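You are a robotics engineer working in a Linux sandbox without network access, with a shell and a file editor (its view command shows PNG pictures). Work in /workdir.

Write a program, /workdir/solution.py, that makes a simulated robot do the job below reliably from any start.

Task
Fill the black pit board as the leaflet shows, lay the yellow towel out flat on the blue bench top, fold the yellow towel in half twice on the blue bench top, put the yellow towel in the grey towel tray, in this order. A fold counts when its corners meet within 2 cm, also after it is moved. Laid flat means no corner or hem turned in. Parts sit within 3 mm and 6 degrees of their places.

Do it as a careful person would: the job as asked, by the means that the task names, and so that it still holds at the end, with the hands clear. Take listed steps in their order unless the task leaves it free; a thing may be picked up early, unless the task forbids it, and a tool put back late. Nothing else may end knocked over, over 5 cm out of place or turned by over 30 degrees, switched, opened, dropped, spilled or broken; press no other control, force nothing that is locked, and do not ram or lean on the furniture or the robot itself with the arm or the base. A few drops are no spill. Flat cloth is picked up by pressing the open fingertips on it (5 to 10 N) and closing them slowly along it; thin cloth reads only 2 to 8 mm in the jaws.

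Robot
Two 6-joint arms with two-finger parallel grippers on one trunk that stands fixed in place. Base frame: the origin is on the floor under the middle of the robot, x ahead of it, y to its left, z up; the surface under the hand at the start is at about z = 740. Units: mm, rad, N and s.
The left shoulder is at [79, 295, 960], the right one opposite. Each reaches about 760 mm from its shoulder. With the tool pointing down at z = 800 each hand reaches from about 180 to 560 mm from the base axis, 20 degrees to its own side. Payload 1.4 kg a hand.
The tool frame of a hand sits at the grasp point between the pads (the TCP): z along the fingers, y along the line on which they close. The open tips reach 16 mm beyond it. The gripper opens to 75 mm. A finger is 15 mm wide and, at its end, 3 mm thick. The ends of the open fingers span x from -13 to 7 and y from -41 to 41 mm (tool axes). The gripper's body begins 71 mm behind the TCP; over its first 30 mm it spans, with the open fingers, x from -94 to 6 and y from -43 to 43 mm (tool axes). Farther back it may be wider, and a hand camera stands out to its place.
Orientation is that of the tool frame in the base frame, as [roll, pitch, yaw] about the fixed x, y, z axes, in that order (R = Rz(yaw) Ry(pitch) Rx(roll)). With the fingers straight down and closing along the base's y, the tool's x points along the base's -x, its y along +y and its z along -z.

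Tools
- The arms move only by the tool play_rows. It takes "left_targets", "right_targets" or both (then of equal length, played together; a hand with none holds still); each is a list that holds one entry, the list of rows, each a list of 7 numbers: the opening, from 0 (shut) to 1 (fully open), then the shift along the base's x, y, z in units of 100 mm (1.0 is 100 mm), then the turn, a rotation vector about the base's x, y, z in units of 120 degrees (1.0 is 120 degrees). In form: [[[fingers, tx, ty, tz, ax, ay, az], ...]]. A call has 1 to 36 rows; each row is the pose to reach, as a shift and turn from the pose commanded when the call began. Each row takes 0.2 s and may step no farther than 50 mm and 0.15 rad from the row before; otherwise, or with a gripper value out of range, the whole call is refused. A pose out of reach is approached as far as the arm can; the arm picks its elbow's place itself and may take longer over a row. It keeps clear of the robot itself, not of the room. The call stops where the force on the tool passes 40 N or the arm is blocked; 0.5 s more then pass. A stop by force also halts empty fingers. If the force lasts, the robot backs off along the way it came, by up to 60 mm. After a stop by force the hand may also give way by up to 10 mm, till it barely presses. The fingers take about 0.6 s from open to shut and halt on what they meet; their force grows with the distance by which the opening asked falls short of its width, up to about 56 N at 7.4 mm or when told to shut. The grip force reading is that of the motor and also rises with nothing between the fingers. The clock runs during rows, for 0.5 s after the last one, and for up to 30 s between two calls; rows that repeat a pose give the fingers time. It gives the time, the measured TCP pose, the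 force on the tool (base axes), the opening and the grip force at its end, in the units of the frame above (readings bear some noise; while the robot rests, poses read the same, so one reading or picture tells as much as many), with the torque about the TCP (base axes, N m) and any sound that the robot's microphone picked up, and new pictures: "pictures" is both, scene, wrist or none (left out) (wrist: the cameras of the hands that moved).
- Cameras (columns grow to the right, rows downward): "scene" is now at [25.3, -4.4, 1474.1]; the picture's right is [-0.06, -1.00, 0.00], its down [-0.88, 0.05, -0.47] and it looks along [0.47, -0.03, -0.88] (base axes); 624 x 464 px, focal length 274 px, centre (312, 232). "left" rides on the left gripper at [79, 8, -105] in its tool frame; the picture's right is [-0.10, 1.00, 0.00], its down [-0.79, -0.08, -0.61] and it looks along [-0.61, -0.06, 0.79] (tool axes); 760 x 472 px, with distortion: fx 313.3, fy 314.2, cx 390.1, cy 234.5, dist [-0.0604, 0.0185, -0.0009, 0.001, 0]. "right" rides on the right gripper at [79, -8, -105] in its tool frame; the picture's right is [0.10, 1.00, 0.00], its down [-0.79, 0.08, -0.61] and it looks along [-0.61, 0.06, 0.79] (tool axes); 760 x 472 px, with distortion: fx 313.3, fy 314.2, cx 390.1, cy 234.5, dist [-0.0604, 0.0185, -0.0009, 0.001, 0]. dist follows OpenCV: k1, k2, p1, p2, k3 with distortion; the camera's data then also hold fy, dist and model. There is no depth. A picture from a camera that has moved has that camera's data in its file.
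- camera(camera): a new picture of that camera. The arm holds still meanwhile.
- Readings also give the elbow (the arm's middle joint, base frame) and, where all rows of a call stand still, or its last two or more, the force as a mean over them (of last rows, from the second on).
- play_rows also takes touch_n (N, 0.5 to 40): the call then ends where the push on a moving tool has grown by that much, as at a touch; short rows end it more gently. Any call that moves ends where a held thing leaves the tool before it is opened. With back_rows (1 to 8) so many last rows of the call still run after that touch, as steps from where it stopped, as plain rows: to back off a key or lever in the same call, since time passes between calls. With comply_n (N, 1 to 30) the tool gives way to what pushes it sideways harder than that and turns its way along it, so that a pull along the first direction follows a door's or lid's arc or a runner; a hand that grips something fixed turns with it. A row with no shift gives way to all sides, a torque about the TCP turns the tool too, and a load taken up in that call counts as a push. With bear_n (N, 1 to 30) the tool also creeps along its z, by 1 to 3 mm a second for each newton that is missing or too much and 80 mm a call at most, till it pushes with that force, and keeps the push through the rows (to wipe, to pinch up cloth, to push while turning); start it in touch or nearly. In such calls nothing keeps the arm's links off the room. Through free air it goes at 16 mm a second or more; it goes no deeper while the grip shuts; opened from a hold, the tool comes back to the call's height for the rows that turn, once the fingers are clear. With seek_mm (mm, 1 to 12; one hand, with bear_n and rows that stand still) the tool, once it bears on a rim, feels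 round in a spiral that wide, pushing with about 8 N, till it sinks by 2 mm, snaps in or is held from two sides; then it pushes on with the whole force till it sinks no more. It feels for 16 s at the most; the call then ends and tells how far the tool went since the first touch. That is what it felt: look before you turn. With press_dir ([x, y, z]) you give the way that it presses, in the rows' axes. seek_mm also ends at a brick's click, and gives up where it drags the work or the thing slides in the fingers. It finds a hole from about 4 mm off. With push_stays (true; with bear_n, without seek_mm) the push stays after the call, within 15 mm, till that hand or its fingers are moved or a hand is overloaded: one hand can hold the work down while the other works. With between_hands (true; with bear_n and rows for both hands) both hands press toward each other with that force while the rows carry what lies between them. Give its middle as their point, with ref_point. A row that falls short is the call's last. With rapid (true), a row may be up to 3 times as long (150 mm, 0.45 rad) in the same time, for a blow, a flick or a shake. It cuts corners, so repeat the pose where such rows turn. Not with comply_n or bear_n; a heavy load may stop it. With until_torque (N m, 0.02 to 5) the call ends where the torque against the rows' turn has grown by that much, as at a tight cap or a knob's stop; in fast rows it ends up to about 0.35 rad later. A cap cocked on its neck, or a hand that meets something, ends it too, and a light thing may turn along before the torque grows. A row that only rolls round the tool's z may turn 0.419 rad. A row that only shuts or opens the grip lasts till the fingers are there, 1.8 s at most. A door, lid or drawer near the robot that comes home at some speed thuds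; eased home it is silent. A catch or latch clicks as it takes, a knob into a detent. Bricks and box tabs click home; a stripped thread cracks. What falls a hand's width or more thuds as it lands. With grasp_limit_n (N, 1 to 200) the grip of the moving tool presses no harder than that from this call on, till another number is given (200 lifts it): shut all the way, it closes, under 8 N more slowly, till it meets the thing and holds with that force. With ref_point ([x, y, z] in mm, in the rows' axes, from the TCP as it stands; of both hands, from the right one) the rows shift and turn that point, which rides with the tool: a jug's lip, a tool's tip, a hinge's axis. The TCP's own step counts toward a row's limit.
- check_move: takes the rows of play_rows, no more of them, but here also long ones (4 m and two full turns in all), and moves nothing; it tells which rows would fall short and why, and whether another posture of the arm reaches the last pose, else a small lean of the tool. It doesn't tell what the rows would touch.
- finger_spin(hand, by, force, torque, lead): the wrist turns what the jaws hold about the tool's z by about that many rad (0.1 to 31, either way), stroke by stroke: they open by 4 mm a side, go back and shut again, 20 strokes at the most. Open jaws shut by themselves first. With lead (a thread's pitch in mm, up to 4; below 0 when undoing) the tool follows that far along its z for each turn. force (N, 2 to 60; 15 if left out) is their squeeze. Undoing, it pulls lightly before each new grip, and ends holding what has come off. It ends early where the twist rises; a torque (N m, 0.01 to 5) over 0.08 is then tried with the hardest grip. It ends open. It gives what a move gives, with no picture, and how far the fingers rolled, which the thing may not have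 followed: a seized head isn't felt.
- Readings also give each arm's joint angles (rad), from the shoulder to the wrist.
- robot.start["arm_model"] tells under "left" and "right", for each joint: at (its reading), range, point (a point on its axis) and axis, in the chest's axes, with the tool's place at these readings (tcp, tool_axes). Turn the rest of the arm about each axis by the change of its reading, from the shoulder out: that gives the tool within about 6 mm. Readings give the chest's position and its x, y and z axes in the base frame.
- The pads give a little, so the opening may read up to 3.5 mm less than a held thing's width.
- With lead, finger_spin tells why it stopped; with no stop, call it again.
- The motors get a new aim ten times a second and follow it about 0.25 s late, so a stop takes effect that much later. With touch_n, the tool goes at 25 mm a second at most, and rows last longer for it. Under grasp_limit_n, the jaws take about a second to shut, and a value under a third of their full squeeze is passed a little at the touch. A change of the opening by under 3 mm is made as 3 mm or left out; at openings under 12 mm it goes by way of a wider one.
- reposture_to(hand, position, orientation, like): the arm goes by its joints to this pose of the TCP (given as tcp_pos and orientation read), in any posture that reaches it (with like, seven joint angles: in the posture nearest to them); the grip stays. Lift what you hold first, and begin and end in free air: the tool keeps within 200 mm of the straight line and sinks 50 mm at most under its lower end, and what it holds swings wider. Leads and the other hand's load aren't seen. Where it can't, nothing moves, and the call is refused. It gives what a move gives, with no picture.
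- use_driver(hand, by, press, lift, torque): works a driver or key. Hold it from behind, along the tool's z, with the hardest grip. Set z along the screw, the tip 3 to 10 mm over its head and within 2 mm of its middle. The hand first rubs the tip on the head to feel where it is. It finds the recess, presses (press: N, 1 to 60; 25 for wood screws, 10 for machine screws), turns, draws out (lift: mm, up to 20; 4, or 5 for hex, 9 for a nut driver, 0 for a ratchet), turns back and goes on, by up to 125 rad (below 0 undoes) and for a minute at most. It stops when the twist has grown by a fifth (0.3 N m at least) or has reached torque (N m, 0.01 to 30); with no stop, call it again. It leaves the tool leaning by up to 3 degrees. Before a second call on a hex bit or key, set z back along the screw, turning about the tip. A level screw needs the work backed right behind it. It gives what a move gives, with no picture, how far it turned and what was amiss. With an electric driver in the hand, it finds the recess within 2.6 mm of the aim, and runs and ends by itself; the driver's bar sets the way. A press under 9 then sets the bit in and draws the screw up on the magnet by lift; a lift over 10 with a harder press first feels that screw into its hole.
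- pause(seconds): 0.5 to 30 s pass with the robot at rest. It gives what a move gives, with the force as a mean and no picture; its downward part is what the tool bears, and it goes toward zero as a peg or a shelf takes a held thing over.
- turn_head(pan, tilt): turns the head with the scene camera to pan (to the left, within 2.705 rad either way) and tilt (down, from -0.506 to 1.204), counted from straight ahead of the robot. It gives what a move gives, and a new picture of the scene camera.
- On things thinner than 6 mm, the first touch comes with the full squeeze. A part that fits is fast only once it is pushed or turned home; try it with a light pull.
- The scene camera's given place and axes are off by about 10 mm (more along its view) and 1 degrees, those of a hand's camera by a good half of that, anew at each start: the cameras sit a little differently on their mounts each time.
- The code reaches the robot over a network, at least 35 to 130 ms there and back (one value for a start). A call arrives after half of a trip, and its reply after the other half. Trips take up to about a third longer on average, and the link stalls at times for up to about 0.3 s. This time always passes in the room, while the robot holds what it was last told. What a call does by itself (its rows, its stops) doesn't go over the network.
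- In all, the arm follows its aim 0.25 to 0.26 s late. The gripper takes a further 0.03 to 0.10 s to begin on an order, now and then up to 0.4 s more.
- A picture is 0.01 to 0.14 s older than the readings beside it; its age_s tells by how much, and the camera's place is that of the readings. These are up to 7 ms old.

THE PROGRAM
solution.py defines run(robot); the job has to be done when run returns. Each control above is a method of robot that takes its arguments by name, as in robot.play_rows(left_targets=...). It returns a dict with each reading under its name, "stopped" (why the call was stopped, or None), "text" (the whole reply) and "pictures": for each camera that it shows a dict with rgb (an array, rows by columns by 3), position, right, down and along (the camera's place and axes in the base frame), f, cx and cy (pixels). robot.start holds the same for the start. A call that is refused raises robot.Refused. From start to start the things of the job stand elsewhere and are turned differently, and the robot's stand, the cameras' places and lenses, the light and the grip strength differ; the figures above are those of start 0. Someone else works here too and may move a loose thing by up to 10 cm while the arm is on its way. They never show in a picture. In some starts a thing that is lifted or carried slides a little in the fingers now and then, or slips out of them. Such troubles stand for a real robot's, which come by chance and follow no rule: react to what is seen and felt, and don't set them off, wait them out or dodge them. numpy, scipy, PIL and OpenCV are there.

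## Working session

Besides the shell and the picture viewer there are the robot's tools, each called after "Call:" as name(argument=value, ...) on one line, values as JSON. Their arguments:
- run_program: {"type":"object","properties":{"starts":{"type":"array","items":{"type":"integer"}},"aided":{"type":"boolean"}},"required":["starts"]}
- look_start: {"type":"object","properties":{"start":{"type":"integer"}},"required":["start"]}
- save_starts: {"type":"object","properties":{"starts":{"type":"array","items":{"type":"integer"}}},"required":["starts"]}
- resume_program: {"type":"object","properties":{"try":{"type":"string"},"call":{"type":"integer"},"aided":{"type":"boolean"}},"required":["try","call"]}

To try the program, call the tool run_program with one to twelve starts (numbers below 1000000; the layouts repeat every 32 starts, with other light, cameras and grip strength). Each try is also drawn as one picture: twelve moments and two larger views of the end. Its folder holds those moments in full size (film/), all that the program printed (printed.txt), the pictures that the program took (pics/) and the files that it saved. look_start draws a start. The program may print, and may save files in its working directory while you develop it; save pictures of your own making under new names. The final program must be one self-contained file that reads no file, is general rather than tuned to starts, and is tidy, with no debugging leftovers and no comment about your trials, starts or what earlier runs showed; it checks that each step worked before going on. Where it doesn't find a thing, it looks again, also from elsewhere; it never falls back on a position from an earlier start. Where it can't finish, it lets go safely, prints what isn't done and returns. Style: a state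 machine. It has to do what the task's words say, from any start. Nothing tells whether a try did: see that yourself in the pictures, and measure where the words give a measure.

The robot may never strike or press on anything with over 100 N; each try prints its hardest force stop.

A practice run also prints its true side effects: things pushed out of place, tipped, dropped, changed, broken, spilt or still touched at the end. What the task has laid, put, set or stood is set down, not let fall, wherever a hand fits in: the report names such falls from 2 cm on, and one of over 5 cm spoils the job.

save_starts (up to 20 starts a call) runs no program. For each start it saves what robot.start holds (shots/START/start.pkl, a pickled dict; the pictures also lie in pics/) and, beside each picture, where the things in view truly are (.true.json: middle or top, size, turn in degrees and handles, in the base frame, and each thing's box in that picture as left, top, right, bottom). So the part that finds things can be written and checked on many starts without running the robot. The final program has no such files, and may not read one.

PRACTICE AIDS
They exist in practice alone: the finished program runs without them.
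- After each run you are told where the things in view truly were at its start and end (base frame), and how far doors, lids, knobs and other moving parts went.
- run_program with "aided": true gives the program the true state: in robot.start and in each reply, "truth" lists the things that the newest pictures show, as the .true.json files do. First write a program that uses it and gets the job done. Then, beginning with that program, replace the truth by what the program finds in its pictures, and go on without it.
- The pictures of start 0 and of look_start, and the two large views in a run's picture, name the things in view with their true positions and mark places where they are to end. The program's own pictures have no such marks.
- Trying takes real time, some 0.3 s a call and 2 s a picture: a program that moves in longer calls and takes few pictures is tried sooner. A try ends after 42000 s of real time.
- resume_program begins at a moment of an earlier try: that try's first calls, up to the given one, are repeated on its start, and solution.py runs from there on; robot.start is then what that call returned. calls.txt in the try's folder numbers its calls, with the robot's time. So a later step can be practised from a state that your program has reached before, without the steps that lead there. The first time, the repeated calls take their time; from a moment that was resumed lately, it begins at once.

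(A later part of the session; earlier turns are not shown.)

```bash
cd /workdir; cat src/90_job.py; cat dev/lab.py dev/towel_log.py dev/common.py dev/hook.py dev/build.sh dev/show.sh
```

```text
# ---------------------------------------------------------------- the job as a state machine

SETBACKS_ALLOWED = 12
LAYINGS_ALLOWED = 12


class Job:
    """Each state does one step, checks it and gives the state that follows."""

    def __init__(self, robot):
        self.rig, self.scene = Rig(robot), Scene()
        self.mover = Mover(self.rig, self.scene)
        self.handler, self.stroker = Handler(self.mover), Stroker(self.mover)
        self.folder = Folder(self.stroker)
        self.spreader = Spreader(self.folder)
        self.arms = self.rig.arms
        self.stage = self.get_ready
        self.setbacks = self.folds = self.layings = 0
        self.tray_home = self.way = None

    def run(self):
        state = self.stage
        while state:
            try:
                state = state()
            except Trouble as trouble:
                print(f"Setback: {trouble}.")
                self.setbacks += 1
                state = self.recover if self.setbacks <= SETBACKS_ALLOWED else self.give_up

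    def must_find(self, view, thing, near=None, least=0.5):
        fit = self.scene.find(view, thing, near, least=least)
        if not fit:
            raise Trouble(f"the {thing.name} is not to be seen")
        return fit.T

    def survey(self):
        """Look at all things from the head."""
        self.mover.park()
        scene, view = self.scene, self.rig.head_view()
        if scene.board.T is None:
            scene.board.T = self.must_find(view, scene.board)
        else:
            seen = scene.find(view, scene.board, scene.board.spot()[0], least=0.5)
            if seen and norm(seen.T[:2, 3] - scene.board.T[:2, 3]) > 10:
                scene.board.T = seen.T
        scene.find_leaflet(view)
        scene.find_towel(view)
        scene.tray.T = self.must_find(view, scene.tray, least=0.5)
        scene.glimpse(view, [part for part in scene.parts if part.seat is None])

    def align_head(self):
        """Correct the head camera's pose by the bench top and the robot's deck."""
        self.rig.head_error = np.eye(4)
        view = self.rig.head_view()
        self.rig.head_error = inv(view.T) @ self.scene.find_bench(view)

    def get_ready(self):
        self.mover.park()
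        self.rig.call("turn_head", pan=0.04 * self.setbacks * (-1) ** self.setbacks, tilt=1.05)
        for arm in self.arms.values():
            find_mount(self.rig, arm)
        self.scene.board.T = None
        self.align_head()
        self.survey()
        return self.calibrate_arms

    def calibrate_arms(self):
        for hand in ("right", "left"):
            arm = self.arms[hand]
            calibrate(arm, board_sightings(self.mover, arm), self.scene.board)
            self.mover.travel(arm, parked(hand), rest=0)
        self.stage = self.fill_board
        return self.stage

    def fill_board(self):
        loose = [part for part in self.scene.parts if part.seat is None]
        if not loose:
            return self.check_board
        self.handler.seat(self.handler.fetch(loose[0]))
        return self.fill_board

    def check_board(self):
        for part in self.handler.astray(self.scene.seated()):
            part.seat = part.T = None
        if len(self.scene.seated()) < len(self.scene.parts):
            raise Trouble("a part is not in its place")
        self.stage = self.see_towel
        return self.stage

    def see_towel(self):
        """Check the last step by the towel's shape, and choose the next."""
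        self.survey()
        towel = self.scene.towel
        if not towel:
            raise Trouble("the towel is not to be seen")
        if self.folds == 2 and is_stack(towel):
            return self.put_tray_back if lies_in(self.scene.tray, towel) else self.stow
        if self.folds == 1 and is_strip(towel):
            return self.fold_again
        self.folds = 0
        return self.fold if is_flat(towel) and self.folder.scheme(towel.quad()) else self.lay_out

    def lay_out(self):
        self.layings += 1
        if self.layings > LAYINGS_ALLOWED:
            return self.give_up
        place, shift = self.spreader.make_room()
        if shift.any():
            self.tray_home = self.scene.tray.spot()[0] if self.tray_home is None else self.tray_home
            self.spreader.slide_tray(shift)
        elif not self.spreader.spread(place):
            self.spreader.draw_near(place)
        return self.see_towel

    def fold(self):
        sheet = self.scene.towel.quad()
        _, setback, self.way = self.folder.scheme(sheet)
        self.stroker.stroke(self.folder.first_fold(sheet, setback, self.way), MIDLINE)
        self.folds = 1
        return self.see_towel

    def fold_again(self):
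        strip = self.scene.towel.quad()
        costs = {way: self.folder.finishing(strip, way) + 2 * (way != self.way) for way in (1, -1)}
        self.way = min(costs, key=costs.get)
        self.stroker.stroke(self.folder.second_fold(strip, self.way), END)
        self.folds = 2
        return self.see_towel

    def stow(self):
        self.stroker.stroke(self.folder.stowing(self.scene.towel.quad(), self.way), STACK)
        return self.see_towel

    def put_tray_back(self):
        shift = np.zeros(3) if self.tray_home is None else self.tray_home - self.scene.tray.spot()[0]
        if norm(shift) < 20:
            return None
        self.spreader.slide_tray(shift)
        return self.see_towel

    def recover(self):
        """Put down what the hands hold, look at everything anew and take up the stage again."""
        self.free_hands()
        if self.stage != self.get_ready:
            self.survey()
        return self.stage

    def free_hands(self):
        for arm in self.arms.values():
            if arm.held and arm.width < arm.held.width - 5:
                arm.held = None
        holding = [arm for arm in self.arms.values() if arm.held]
        if len(holding) == 2:
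            self.rig.grip({holding[0]: holding[0].held.width + 2 * PLAY}, grasp_limit_n=200)
            holding.pop(0).held = None
        for arm in holding:
            self.handler.put_aside(arm)
        self.rig.grip({arm: 50 for arm in self.arms.values()}, grasp_limit_n=200)

    def give_up(self):
        return None


def run(robot):
    Job(robot).run()
def run(robot):
  try:
    G=globals();G['robot']=robot
    q=open('/workdir/dev/queue.txt').read().split('\n');open('/workdir/dev/queue.txt','w').write('\n'.join(q[1:]));G['LINE']=q[0];say('LINE',LINE)
    exec(compile(open('/workdir/dev/variant.py').read(),'variant','exec'),G)
  except Exception: say(traceback.format_exc())
def restore(run,folds=0,way=None):
    global J,F,S,K,L,R
    st=pickle.load(open(f'/workdir/runs/{run}/state.pkl','rb'));J=Job(robot);F=J.folder;S=J.scene;K=F.stroker;L,R=J.arms['left'],J.arms['right']
    for h,d in st['arms'].items(): J.arms[h].__dict__.update(d);J.arms[h].opening=J.arms[h].width
    J.rig.head_error,S.bench.T,S.board.T,J.frame=st['head'],st['bench'],st['board'],st['frame'];J.folds,J.way=folds,way;J.stage=J.see_towel
def seated(*names):
    for p in S.parts:
        if any(n in p.name for n in names): p.seat=pose(p.seats[0])
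def seat(name):
    J.survey();J.handler.seat(J.handler.fetch([p for p in S.parts if name in p.name][0]))
def steps(n):
    for _ in range(n):
        s=J.see_towel()
        if s==J.put_tray_back: break
        s()
    else: J.see_towel()
    peek(J.handler.by_nearness(S.towel.middle)[0],S.towel.middle-[40,0,0])
def peek(a,target):
    room=J.mover.room(a)
    for T in J.mover.viewpoints(a,target,(200,260,330),leans=(30,45,60)):
        if room(T)>25: J.rig.play({a:J.mover.way(a,T,20)},rest=1,trust=.5);return J.rig.hand_view(a)
def corners_now():
    t=_TRUTH['yellow towel'][-1];return np.array(t['own_corners'])+getattr(_J[0],'frame',0),t
def cs():
    if not _TRUTH: return ''
    J=_J[0];c=corners_now()[0];d=cdist(c,c)
    if d.max()<90:
        c=c[np.argsort(c[:,2])];return 'at %s rel %s GAP %.0f flat %.0f'%((c[0]-[0,0,740]).round().astype(int).tolist(),(c[1:]-c[0]).round().astype(int).tolist(),d.max(),cdist(c[:,:2],c[:,:2]).max())
    if np.sort(d,1)[:,1].max()<60:
        P=sorted({tuple(sorted((i,np.argsort(d[i])[1]),key=lambda k:c[k,2])) for i in range(4)},key=lambda p:-c[p[0],1])
        return 'pairs '+' '.join('%s+%s'%((c[a]-[0,0,740]).round().astype(int).tolist(),(c[b]-c[a]).round().astype(int).tolist()) for a,b in P)
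    return str((c-[0,0,740]).round().astype(int).tolist())
def towel_note(label):
    J=_J[0];P=J.scene.towel
    if not P: return say(label,'no towel')
    q=P.quad();m='%s area %.3f sides %s flaw %.0f q01 %s'%(label,P.area/SHEET**2,norm(sides_of(q),axis=1).round().astype(int),P.flaw(),q[:2,:2].round().astype(int).tolist())
    if _TRUTH: m+=' | open %.2f %s'%(corners_now()[1]['lies_open'],cs())
    say(m.replace(', ',','))
def sty(T):
    h=bearing(np.cross(T[:3,1],UP));return '%d/%d/%d'%(round(math.degrees(h)),round(math.degrees(math.asin(T[:3,2]@level(h)))),round(math.degrees(math.asin(T[2,1]))))
def _ends(P): return (apply(P[-1],[0,0,16.2])-[0,0,740]).round().astype(int)
traced(Stroker,'displacement',lambda S,r,a,p,reach:(a.hand[0],r[0][:2],round(float(r[1]),2)))
traced(Stroker,'pinch',lambda S,r,paths,m:([(a.hand[0],_ends(P[:1])[:2],sty(P[0]),sty(P[-1]),a.width,(tips_of(a)-apply(P[1 if m.swept else 0],[0,0,16.2])).round()) for a,P in paths.items()],cs()))
traced(Stroker,'carry',lambda S,r,paths,*a,**k:([(a.hand[0],_ends(P),(a.T[:3,3]-P[-1][:3,3]).round(),a.width) for a,P in paths.items()],cs()))
_rel=Stroker.release
def _release(S,o): say('letgo',[(a.hand[0],_ends([a.T]),a.width) for a in S.pinching],cs());[S.rig.hand_view(a) for a in S.pinching if o==END.release];_rel(S,o)
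Stroker.release=_release
traced(Spreader,'slide_tray',lambda F,r,s:s);traced(Spreader,'draw_near');traced(Spreader,'make_room',lambda F,r:(r[0].middle[:2],round(r[0].turn,1),r[1][:2]))
traced(Job,'see_towel',lambda J,r:towel_note('>'+r.__name__))
START=int(os.getcwd().split('start')[-1].split('_')[0])
NAMES={'socket':'wheel nut socket'}
def truth_of(name,near):
    c=[t for k,v in _TRUTH.items() if k.endswith(name) for t in v[-6:] if 'centre' in t][::-1]
    return min(c,key=lambda t:round(norm(np.array(t['centre'][:2])-near[:2])/20),default=None)
def traced(cls,name,after=None):
    f=getattr(cls,name)
    def g(self,*a,**k):
        t=time.process_time()
        try: r=f(self,*a,**k)
        except Trouble as e: say(name,'TROUBLE',e);raise
        m=after(self,r,*a,**k) if after else ''
        if m is not None: say(name,m)
        return r
    g.__name__=name;setattr(cls,name,g)
def hold_text(arm):
    if arm.held is None: return 'empty'
    return '%s w%.1f hold %s tilt %.1f'%(arm.hand[0],arm.width,arm.hold[:3,3].round(1),np.degrees(np.arctan2(arm.hold[0,2],-arm.hold[2,2])))
def on_board(part):
    b=_TRUTH['black pit board'][-1];B=pose(at_height(b['centre'],BENCH),rz(rad(b['yaw'])));t=truth_of(part.name,apply(B,part.seat[:3,3]))
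    return (apply(inv(B),t['centre'])-part.seat[:3,3]).round(1),t['tilt'],b['centre'],b['yaw']
def seat_note(H,r,arm):
    p=H.scene.seated()[-1];v=H.rig.hand_view(arm);f=H.mover.refit_board(v,reach=0)
    if f: H.scene.board.T=f.T
    H.scene.things()
    return p.name,on_board(p) if _TRUTH else '',f and round(f.share,2),[(q.name[:3],None if s is None else round(s,2)) for q in H.scene.seated() for s in [H.at_home(v,q)]]
traced(Handler,'inspect',lambda H,r,p,a:(p.name,p.middle().round(),_TRUTH and truth_of(p.name,p.middle())['centre']))
traced(Handler,'confirm',lambda H,r,p,a:None if r else 'FAILED')
traced(Handler,'bring_nearer');traced(Handler,'put_aside')
traced(Handler,'pick',lambda H,r,a,p,s:hold_text(a))
traced(Handler,'hand_over',lambda H,r,g,t,l:hold_text(t))
traced(Handler,'sight_seat',lambda H,r,a:(r,hold_text(a),apply(inv(H.scene.board.T),a.held.T[:3,3]).round(1)))
traced(Handler,'lower',lambda H,r,a,g:(round(r,1),a.force))
traced(Handler,'seat',seat_note);traced(Mover,'find_board',lambda M,r,a:M.scene.board.spot())
_cal=calibrate
def calibrate(a,s,b):
    m=_cal(a,s,b);say('calib',a.hand,norm(m.reshape(-1,6),axis=1),a.shift,b.spot()[0],[p.name for p in _J[0].scene.parts if p.T is None])
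_J=[];_ji=Job.__init__
def _init(s,r): _ji(s,r);_J.append(s)
Job.__init__=_init
traced(Handler,'astray',lambda H,r,p:[q.name for q in r]);traced(Handler,'at_home',lambda H,r,v,p:None if r is None or r>.6 else (p.name,round(r,2)));traced(Job,'recover');traced(Job,'get_ready');traced(Job,'fill_board',lambda J,r:None)
def print(*a): say('PRINT',*a)
import pickle, time, traceback, os
np.set_printoptions(precision=1, suppress=True, linewidth=200)
_t0=time.time();_LOG=[];_NOW=[0.0];_TRUTH={};_LAST=[None]
def say(*a):
    with open('log.txt','a') as f: f.write(' '.join(map(str,('%4.0f %5.1f #%d'%(time.time()-_t0,_NOW[0],len(_LOG)),*a)))+'\n')
_call=Rig.call
def _logged(self,control,**k):
    r=_call(self,control,**k);_NOW[0]=r.get('time',_NOW[0])
    for t in r.get('truth',[]): _TRUTH.setdefault(t['name'],[]).append(t)
    _LOG.append(1);_LAST[0]=r
    with open('log.pkl','ab') as f: pickle.dump((control,k,r,{h:dict(T=a.T,aim=a.aim,mount=a.mount,width=a.width,hold=a.hold) for h,a in self.arms.items()}),f)
    if r.get('stopped'): say('  stop:',r['stopped'])
    if 'leant' in r.get('text',''): say('  LEANT:',[l for l in r['text'].split('\n') if 'leant' in l])
    return r
Rig.call=_logged
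#!/bin/bash
# build.sh [dev files...] : concatenates src (+ dev additions) into solution.py
cd /workdir
python - "$@" <<'P'
import glob,sys
parts=[open(f).read().strip('\n') for f in sorted(glob.glob('src/[0-9]*.py'))+sys.argv[1:]]
open('solution.py','w').write('\n\n\n'.join(parts)+'\n')
compile(open('solution.py').read(),'solution.py','exec')
P
#!/bin/bash
# show.sh RUN [exclude-regex] [width]
sed -E 's/np\.float64\(([^)]*)\)/\1/g; s/array\(//g; s/\]\)/]/g; s/ +/ /g; s/ wheel nut//g; s/\.0([], ])/\1/g' /workdir/runs/$1/log.txt | grep -vE "${2:-^$}" | cut -c1-${3:-170}
```

```bash
cd /workdir; cat src/10_geometry.py src/47_towel_sight.py src/50_arms.py
```

```text
import collections
import copy
import itertools
import math
import typing

import cv2
import numpy as np
from scipy.ndimage import gaussian_filter1d, maximum_filter1d
from scipy.optimize import least_squares
from scipy.sparse.csgraph import shortest_path
from scipy.spatial import ConvexHull
from scipy.spatial.distance import cdist
from scipy.spatial.transform import Rotation

BENCH = 740.0
BENCH_HALF = np.array([350.0, 650.0])
SIDE = {"left": 1, "right": -1}
OTHER = {"left": "right", "right": "left"}
UP = np.array([0.0, 0.0, 1.0])
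rad = math.radians
norm = np.linalg.norm
inv = np.linalg.inv


class Trouble(Exception):
    """A step has not worked; the state machine decides what follows."""


# ---------------------------------------------------------------- geometry


def rx(a):
    c, s = math.cos(a), math.sin(a)
    return np.array([[1, 0, 0], [0, c, -s], [0, s, c]])


def ry(a):
    c, s = math.cos(a), math.sin(a)
    return np.array([[c, 0, s], [0, 1, 0], [-s, 0, c]])


def rz(a):
    c, s = math.cos(a), math.sin(a)
    return np.array([[c, -s, 0], [s, c, 0], [0, 0, 1]])


def rotm(vector):
    return cv2.Rodrigues(np.array(vector, float))[0]


def rotvec(R):
    return Rotation.from_matrix(R).as_rotvec()


def pose(p=(0, 0, 0), R=None):
    T = np.eye(4)
    T[:3, 3] = p
    if R is not None:
        T[:3, :3] = R
    return T


def apply(T, points):
    return np.asarray(points, float) @ T[:3, :3].T + T[:3, 3]


def shifted(T, by):
    return pose(T[:3, 3] + by, T[:3, :3])


def nudged(T, d):
    """T after a small shift d[:3] and turn d[3:], both in its own axes."""
    return T @ pose(d[:3], rotm(d[3:]))


def offset(A, B):
    """The d for which nudged(A, d) is B."""
    E = inv(A) @ B
    return np.r_[E[:3, 3], rotvec(E[:3, :3])]


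def unit(v):
    v = np.asarray(v, float)
    return v / np.maximum(norm(v, axis=-1, keepdims=True), 1e-9)


def wrap(angle, period=2 * math.pi):
    return (angle + period / 2) % period - period / 2


def bearing(v):
    return math.atan2(v[1], v[0])


def level(angle):
    return np.array([math.cos(angle), math.sin(angle), 0.0])


def at_height(p, z):
    return np.array([p[0], p[1], z], float)


def tool(p, heading, lean=0.0):
    """Tool pose with a level closing line; the fingers lean along heading, away from the camera."""
    return pose(p, rz(heading) @ ry(math.pi - lean))


# ---------------------------------------------------------------- seeing the towel

SHEET = 296.0
PACE = 2.0

Stop = collections.namedtuple("Stop", "point heading roll", defaults=(0.0,))


def yellow(view):
    """How much each pixel looks like the towel, from 0 to 1."""
    red, blue = view.tones[..., 1], view.tones[..., 2]
    return np.clip((-blue - 0.15) / 0.5, 0, 1) * (red > -0.15) * (red < 0.2 - 0.3 * blue)


def area(polygon):
    return cv2.contourArea(polygon[:, :2].astype(np.float32))


class Patch:
    """The rim of the towel as a picture shows it: evenly spaced points, with the cloth to their left."""

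    def __init__(self, ring):
        ring = ring[:: 1 if cv2.contourArea(ring[:, :2].astype(np.float32), True) > 0 else -1]
        ring = gaussian_filter1d(ring, 1.5, axis=0, mode="wrap")
        run = np.r_[0, np.cumsum(norm(np.roll(ring, -1, 0) - ring, axis=1))]
        s = np.arange(0, run[-1], PACE)
        self.rim = np.c_[np.interp(s, run[:-1], ring[:, 0]), np.interp(s, run[:-1], ring[:, 1]), np.full(len(s), BENCH)]
        self.area = area(self.rim)
        moments = cv2.moments(self.rim[:, :2].astype(np.float32))
        self.middle = np.array([moments["m10"] / moments["m00"], moments["m01"] / moments["m00"], BENCH])

    @staticmethod
    def seen(view, low, high, z=BENCH + 4, cell=1.5):
        """The largest yellow patch within a rectangle, or None."""
        plan = Plan(view, low, high, z, cell)
        mask = ((plan.of(yellow(view).astype(np.float32)) > 0.5) & plan.seen).astype(np.uint8)
        mask = cv2.morphologyEx(mask, cv2.MORPH_OPEN, np.ones((3, 3)))
        rings = cv2.findContours(mask, cv2.RETR_EXTERNAL, cv2.CHAIN_APPROX_NONE)[0]
        ring = max((plan.points[ring[:, 0, 1], ring[:, 0, 0]] for ring in rings), key=area, default=None)
        return Patch(ring) if ring is not None and area(ring) > 2500 else None

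    def depth(self, point):
        """How far a point lies inside the rim."""
        return cv2.pointPolygonTest(self.rim[:, :2].astype(np.float32), (float(point[0]), float(point[1])), True)

    def turns(self, near, far):
        """How far the rim turns to the left at each point, judged by the stretches from near to far on both sides."""
        near, far = int(near / PACE), int(far / PACE)
        before = np.roll(self.rim, near, 0) - np.roll(self.rim, far, 0)
        after = np.roll(self.rim, -far, 0) - np.roll(self.rim, -near, 0)
        return np.arctan2(np.cross(before, after)[:, 2], (before * after).sum(1))

    def tips(self):
        """The indices of the rim's pointed places."""
        turns = self.turns(0, 16)
        return np.flatnonzero((turns == maximum_filter1d(turns, 15, mode="wrap")) & (turns > rad(40)))

    def inward(self, k):
        """The direction from a pointed place into the cloth."""
        return unit(self.rim[(k + 15) % len(self.rim)] + self.rim[k - 15] - 2 * self.rim[k])

    def holds(self, k):
        """The two Stops for pinching a pointed place: across the hem on either side of it."""
        stops = []
        for way in (1, -1):
            near, at, far = (self.rim[(k + way * steps) % len(self.rim)] for steps in (3, 8, 16))
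            along = unit(far - near)
            stops.append(Stop(at + 11 * way * np.cross(UP, along) + UP * 2, bearing(along)))
        return stops

    def hems(self):
        """Stretches of the rim that may be a whole hem, as (doubt, first index, last index), the likeliest first."""
        sharp, bends, choices = self.turns(0, 12), self.turns(0, 22), []
        for a, b in itertools.permutations(self.tips(), 2):
            stretch = np.arange(a, a + (b - a) % len(self.rim)) % len(self.rim)
            length, chord = len(stretch) * PACE, self.rim[b] - self.rim[a]
            if 120 < norm(chord) < SHEET + 15 and length < 1.5 * SHEET:
                doubt = abs(length - SHEET + 12) / 30 + (length - norm(chord)) / 60
                doubt += 6 * (bends[stretch[12:-12]] ** 2).mean() + 4 * np.maximum(0, rad(75) - sharp[[a, b]]).sum()
                choices.append((doubt + 1.5 * (1 - unit(chord) @ level(rad(-45))), a, b))
        return sorted(choices)

    def quad(self):
        """The corners, anticlockwise from the near left one, at which four straight sides fitted to the rim meet."""
        box = np.c_[cv2.boxPoints(cv2.minAreaRect(self.rim[:, :2].astype(np.float32))), np.full(4, BENCH)]
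        box = np.array(sorted(box, key=lambda corner: bearing(corner - self.middle)))
        along, across = side_offsets(self.rim, box)
        lines = []
        for k in range(4):
            own = (abs(across).argmin(0) == k) & (abs(along[k] - 0.5) < 0.44)
            points = self.rim[own] if own.sum() > 4 else box[[k, (k + 1) % 4]]
            dx, dy, x, y = cv2.fitLine(points[:, :2].astype(np.float32), cv2.DIST_L2, 0, 0.01, 0.01).ravel()
            lines.append(np.cross([x, y, 1], [x + dx, y + dy, 1]))
        meets = np.cross(np.roll(lines, 1, 0), lines)
        corners = np.c_[meets[:, :2] / meets[:, 2:], np.full(4, BENCH)]
        return np.roll(corners, -unit(sides_of(corners))[:, 1].argmin(), 0)

    def flaw(self):
        """How far the rim and its four straight sides lie apart at the most."""
        corners = self.quad()
        return max(abs(side_offsets(self.rim, corners)[1].min(0)).max(), *(-self.depth(c) for c in corners))


def sides_of(corners):
    return np.roll(corners, -1, 0) - corners


def side_offsets(points, corners):
    """For each side of a polygon and each point: its share of the way along that side, and how far it lies inside."""
    sides, reach = sides_of(corners)[:, None], points - corners[:, None]
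    return (reach * sides).sum(2) / (sides**2).sum(2), np.cross(unit(sides), reach)[..., 2]
# ---------------------------------------------------------------- the arms and their motion

FULL_OPENING = 75.0
JOINT_WEIGHTS = np.array([3.0, 3.0, 2.5, 1.5, 1.0, 0.8])


def finger_points():
    """Points on the left finger's skin, with its pad at y = 0."""
    points = []
    for z in (16, 10, 3, -5, -14, -24, -35, -46, -58, -70):
        edge, thin = (np.interp(-z, (-16, 2.4, 27, 55), v) for v in ((-5.5, -21, -43, -58), (2, 4.2, 10, 20)))
        thick = np.interp(-z, (-16, 12, 48), (3, 7, 22))
        shares = np.linspace(0, 1, 2 + int((8 - edge) / 14))
        points += [[edge + s * (8 - edge), thin + s * (thick - thin), z, 0] for s in shares]
        points += [[edge, 0, z, 0], [8, 0, z, 0]]
    return np.array(points, float)


FINGER_BALLS = finger_points()
HAND_BALLS = np.array(
    [[x, y, -87, 21] for x in (-78, -44, -10) for y in (-27, 0, 27)]
    + [[-44, 0, -125, 47], [-44, 0, -166, 50], [25, 0, -115, 16], [55, 0, -115, 16], [87, 0, -115, 22]],
    float,
)


def hand_balls(width):
    finger = FINGER_BALLS + [0, width / 2, 0, 0]
    return np.vstack([finger, finger * [1, -1, 1, 1], HAND_BALLS])


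def placed(T, balls):
    """Balls, given as rows of x, y, z and radius, moved by T."""
    return np.c_[apply(T, balls[:, :3]), balls[:, 3]]


def gap(balls, things, most=80.0):
    """The least distance between some balls and (solids, pose) pairs."""
    for solids, T in things:
        local = (balls[:, :3] - T[:3, 3]) @ T[:3, :3]
        low, high = (local - balls[:, 3:]).min(0), (local + balls[:, 3:]).max(0)
        for solid in solids:
            if np.maximum(low - solid.high, solid.low - high).max() < most:
                outside = (local @ solid.planes[:, :3].T + solid.planes[:, 3]).max(1)
                most = min(most, (outside - balls[:, 3]).min())
    return most


def gap_between(balls, others):
    return (cdist(balls[:, :3], others[:, :3]) - balls[:, 3:] - others[:, 3]).min()


def between(A, B, share):
    turn = rotm(share * rotvec(B[:3, :3] @ A[:3, :3].T))
    return pose(A[:3, 3] + share * (B[:3, 3] - A[:3, 3]), turn @ A[:3, :3])


def strides(A, B):
    """How many rows at full speed lie between two poses."""
    d = offset(A, B)
    return max(norm(d[:3]) / 45, norm(d[3:]) / 0.135)


def line(A, B, steps=8):
    return [between(A, B, share) for share in np.linspace(0, 1, steps + 1)[1:]]


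class Arm:
    """What an arm reads and was told, how its true pose differs from that, and what it holds."""

    def __init__(self, hand, reply):
        self.hand = hand
        self.offsets, self.sag, self.shift = np.zeros(6), np.full(3, rad(0.3)), np.zeros(3)
        self.mount = CAMERA_MOUNT[hand]
        self.opening, self.held, self.hold = FULL_OPENING, None, None
        self.note(reply)
        self.aim = self.read

    def note(self, reply):
        turn = Rotation.from_euler("xyz", reply[self.hand + "_orientation"]).as_matrix()
        self.read = pose(reply[self.hand + "_tcp_pos"], turn)
        self.angles = angles_for(self.hand, self.read)
        self.width = reply[self.hand + "_gripper_width"]
        self.force = np.array(reply[self.hand + "_ft_force"])

    def slack(self, angles):
        """How far the true joint angles lie from the ones that are read."""
        return self.offsets + np.r_[0, self.sag * weight_torques(angles), 0, 0]

    def true(self, read):
        angles = angles_for(self.hand, read)
        return shifted(frames(self.hand, angles + self.slack(angles))[-1], self.shift)

    def angles_at(self, T):
        """The joint angles that are read at a true pose."""
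        angles = angles_for(self.hand, shifted(T, -self.shift))
        return angles - self.slack(angles - self.slack(angles))

    def reading_at(self, T):
        return frames(self.hand, self.angles_at(T))[-1]

    @property
    def T(self):
        return self.true(self.read)

    def leeway(self, T):
        """How far the joints are from their limits at a true pose (rad)."""
        angles = self.angles_at(T)
        return min((angles - LOWEST).min(), (HIGHEST - angles).min())

    def distance(self, T):
        """How far the joints have to turn to get to a pose."""
        return norm((self.angles_at(T) - self.angles) * JOINT_WEIGHTS)

    def balls(self, T, width=None, loaded=True):
        """Balls that cover the arm, and what it holds, at a true pose."""
        parts = [hand_balls(max(self.width, self.opening) if width is None else width)]
        if loaded and self.held is not None:
            parts.append(placed(self.hold, self.held.balls))
        base, elbow, wrist = (F[:3, 3] for F in frames(self.hand, angles_for(self.hand, T))[:3])
        links = [[*(elbow + s * (wrist - elbow)), 55] for s in (0, 0.25, 0.5, 0.75, 1)] + [[*(base + elbow) / 2, 55]]
        return np.vstack([placed(T, np.vstack(parts)), links])


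class Rig:
    """Plays paths of true tool poses on the robot and takes its pictures."""

    def __init__(self, robot):
        self.robot = robot
        self.arms = {hand: Arm(hand, robot.start) for hand in SIDE}
        self.head_error = np.eye(4)

    def call(self, control, **arguments):
        try:
            reply = getattr(self.robot, control)(**arguments)
        except self.robot.Refused as refusal:
            raise Trouble(f"the robot refused a move: {refusal}")
        for arm in self.arms.values():
            if arm.hand + "_tcp_pos" in reply:
                arm.note(reply)
        return reply

    def play(self, paths, speed=1.0, rest=0, trust=0.0, **options):
        """Follow paths of equal length in step; tells why the robot stopped short, if it did.

        With trust 1 the rows count from where the arms were read, which takes out their lag.
        """
        nodes = {}
        if any(arm.leeway(T) < -0.15 for arm in paths for T in paths[arm]):
            raise Trouble("a pose is out of reach")
        for arm, path in paths.items():
            arm.aim = between(arm.aim, arm.read, trust)
            nodes[arm] = [arm.aim] + [arm.reading_at(T) for T in path]
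        lengths = np.max([[strides(A, B) for A, B in zip(n, n[1:])] for n in nodes.values()], axis=0)
        run = np.r_[0, np.cumsum(lengths + 1e-6)]
        count = max(1, math.ceil(run[-1] / speed - 0.01))
        marks = np.linspace(0, 1, count + 1)[1:]
        if count > 2:
            marks = np.cumsum(np.r_[0.5, np.ones(count - 1), 0.5]) / count
        places = np.interp(np.r_[marks, np.ones(rest)] * run[-1], run, np.arange(len(run)))
        rows = {arm: [pose_along(n, place) for place in places] for arm, n in nodes.items()}
        for first in range(0, len(places), 36):
            stopped = self.send({arm: r[first : first + 36] for arm, r in rows.items()}, **options)
            if stopped:
                return stopped
        return None

    def send(self, rows, openings=None, **options):
        for arm, poses in rows.items():
            widths = openings[arm] if openings else [arm.opening] * len(poses)
            options[arm.hand + "_targets"] = [[as_row(arm.aim, T, w) for T, w in zip(poses, widths)]]
        stopped = self.call("play_rows", pictures="none", **options)["stopped"]
        for arm, poses in rows.items():
            arm.aim = arm.read if stopped else poses[-1]
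        return stopped

    def straight(self, goals, speed=1.0, **options):
        return self.play({arm: line(arm.true(arm.aim), T) for arm, T in goals.items()}, speed, **options)

    def settle(self, goals, within=1.0, tries=3, speed=0.5):
        """Go straight to nearby poses and correct the lag of the soft joints."""
        for _ in range(tries):
            if all(norm(offset(arm.T, T) * [1, 1, 1, 60, 60, 60]) < within for arm, T in goals.items()):
                return
            if self.play({arm: line(arm.T, T) for arm, T in goals.items()}, speed, trust=1.0):
                raise Trouble("the arm met something")

    def grip(self, openings, rows=1, **options):
        """Set the jaws, in so many even steps."""
        steps = {arm: np.linspace(arm.opening, width, rows + 1)[1:] for arm, width in openings.items()}
        for arm, width in openings.items():
            arm.opening = width
        return self.send({arm: [arm.aim] * rows for arm in openings}, steps, **options)

    def press(self, arms, force, rows, **options):
        """Creep down till the hands bear with a force; the aims are unknown until they lift again."""
        return self.send({arm: [arm.aim] * rows for arm in arms}, bear_n=force, press_dir=[0, 0, -1], **options)

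    def ease_off(self, arm):
        """Take the load off a hand that presses, till it begins to rise."""
        height = arm.T[2, 3]
        for _ in range(6):
            if arm.T[2, 3] < height + 1:
                self.send({arm: [shifted(arm.aim, UP * 8)]})
        arm.aim = arm.read

    def lift(self, arms, height):
        """Raise hands that press on something, and take the aims from where they come to rest."""
        starts = {arm: arm.true(arm.aim) for arm in arms}
        stopped = self.play({arm: [within_reach(arm, T, shifted(T, UP * height))] for arm, T in starts.items()}, 0.4)
        for arm in arms:
            arm.aim = arm.read
        return stopped

    def hand_view(self, arm):
        picture = self.call("camera", camera=arm.hand)["pictures"][arm.hand]
        return View(picture, arm.T @ arm.mount, gripper(arm.T, arm.width))

    def head_view(self):
        picture = self.call("camera", camera="scene")["pictures"]["scene"]
        axes = Rotation.from_matrix(np.array([picture["right"], picture["down"], picture["along"]]).T).as_matrix()
        return View(picture, pose(picture["position"], axes) @ self.head_error)


def within_reach(arm, start, goal):
    """The last pose on the straight line to a goal that the arm can take."""
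    return [start, *itertools.takewhile(lambda T: arm.leeway(T) > -0.02, line(start, goal))][-1]


def pose_along(nodes, place):
    k = min(int(place), len(nodes) - 2)
    return between(nodes[k], nodes[k + 1], place - k)


def as_row(start, T, width):
    turn = rotvec(T[:3, :3] @ start[:3, :3].T) / rad(120)
    return [float(v) for v in (min(1, max(0, width / FULL_OPENING)), *(T[:3, 3] - start[:3, 3]) / 100, *turn)]


def sweep(hand, A, B, steps=None):
    """The poses on the way from A to B when all joints turn evenly."""
    a, b = angles_for(hand, A), angles_for(hand, B)
    steps = steps or max(2, math.ceil(abs(b - a) @ [16, 16, 12, 7, 5, 4]))
    return [frames(hand, a + share * (b - a))[-1] for share in np.linspace(0, 1, steps + 1)[1:]]


def parked(hand):
    """A pose in which the arm hides nothing of the bench from the head."""
    return tool([280, 300 * SIDE[hand], 1300], 0, rad(90))
```

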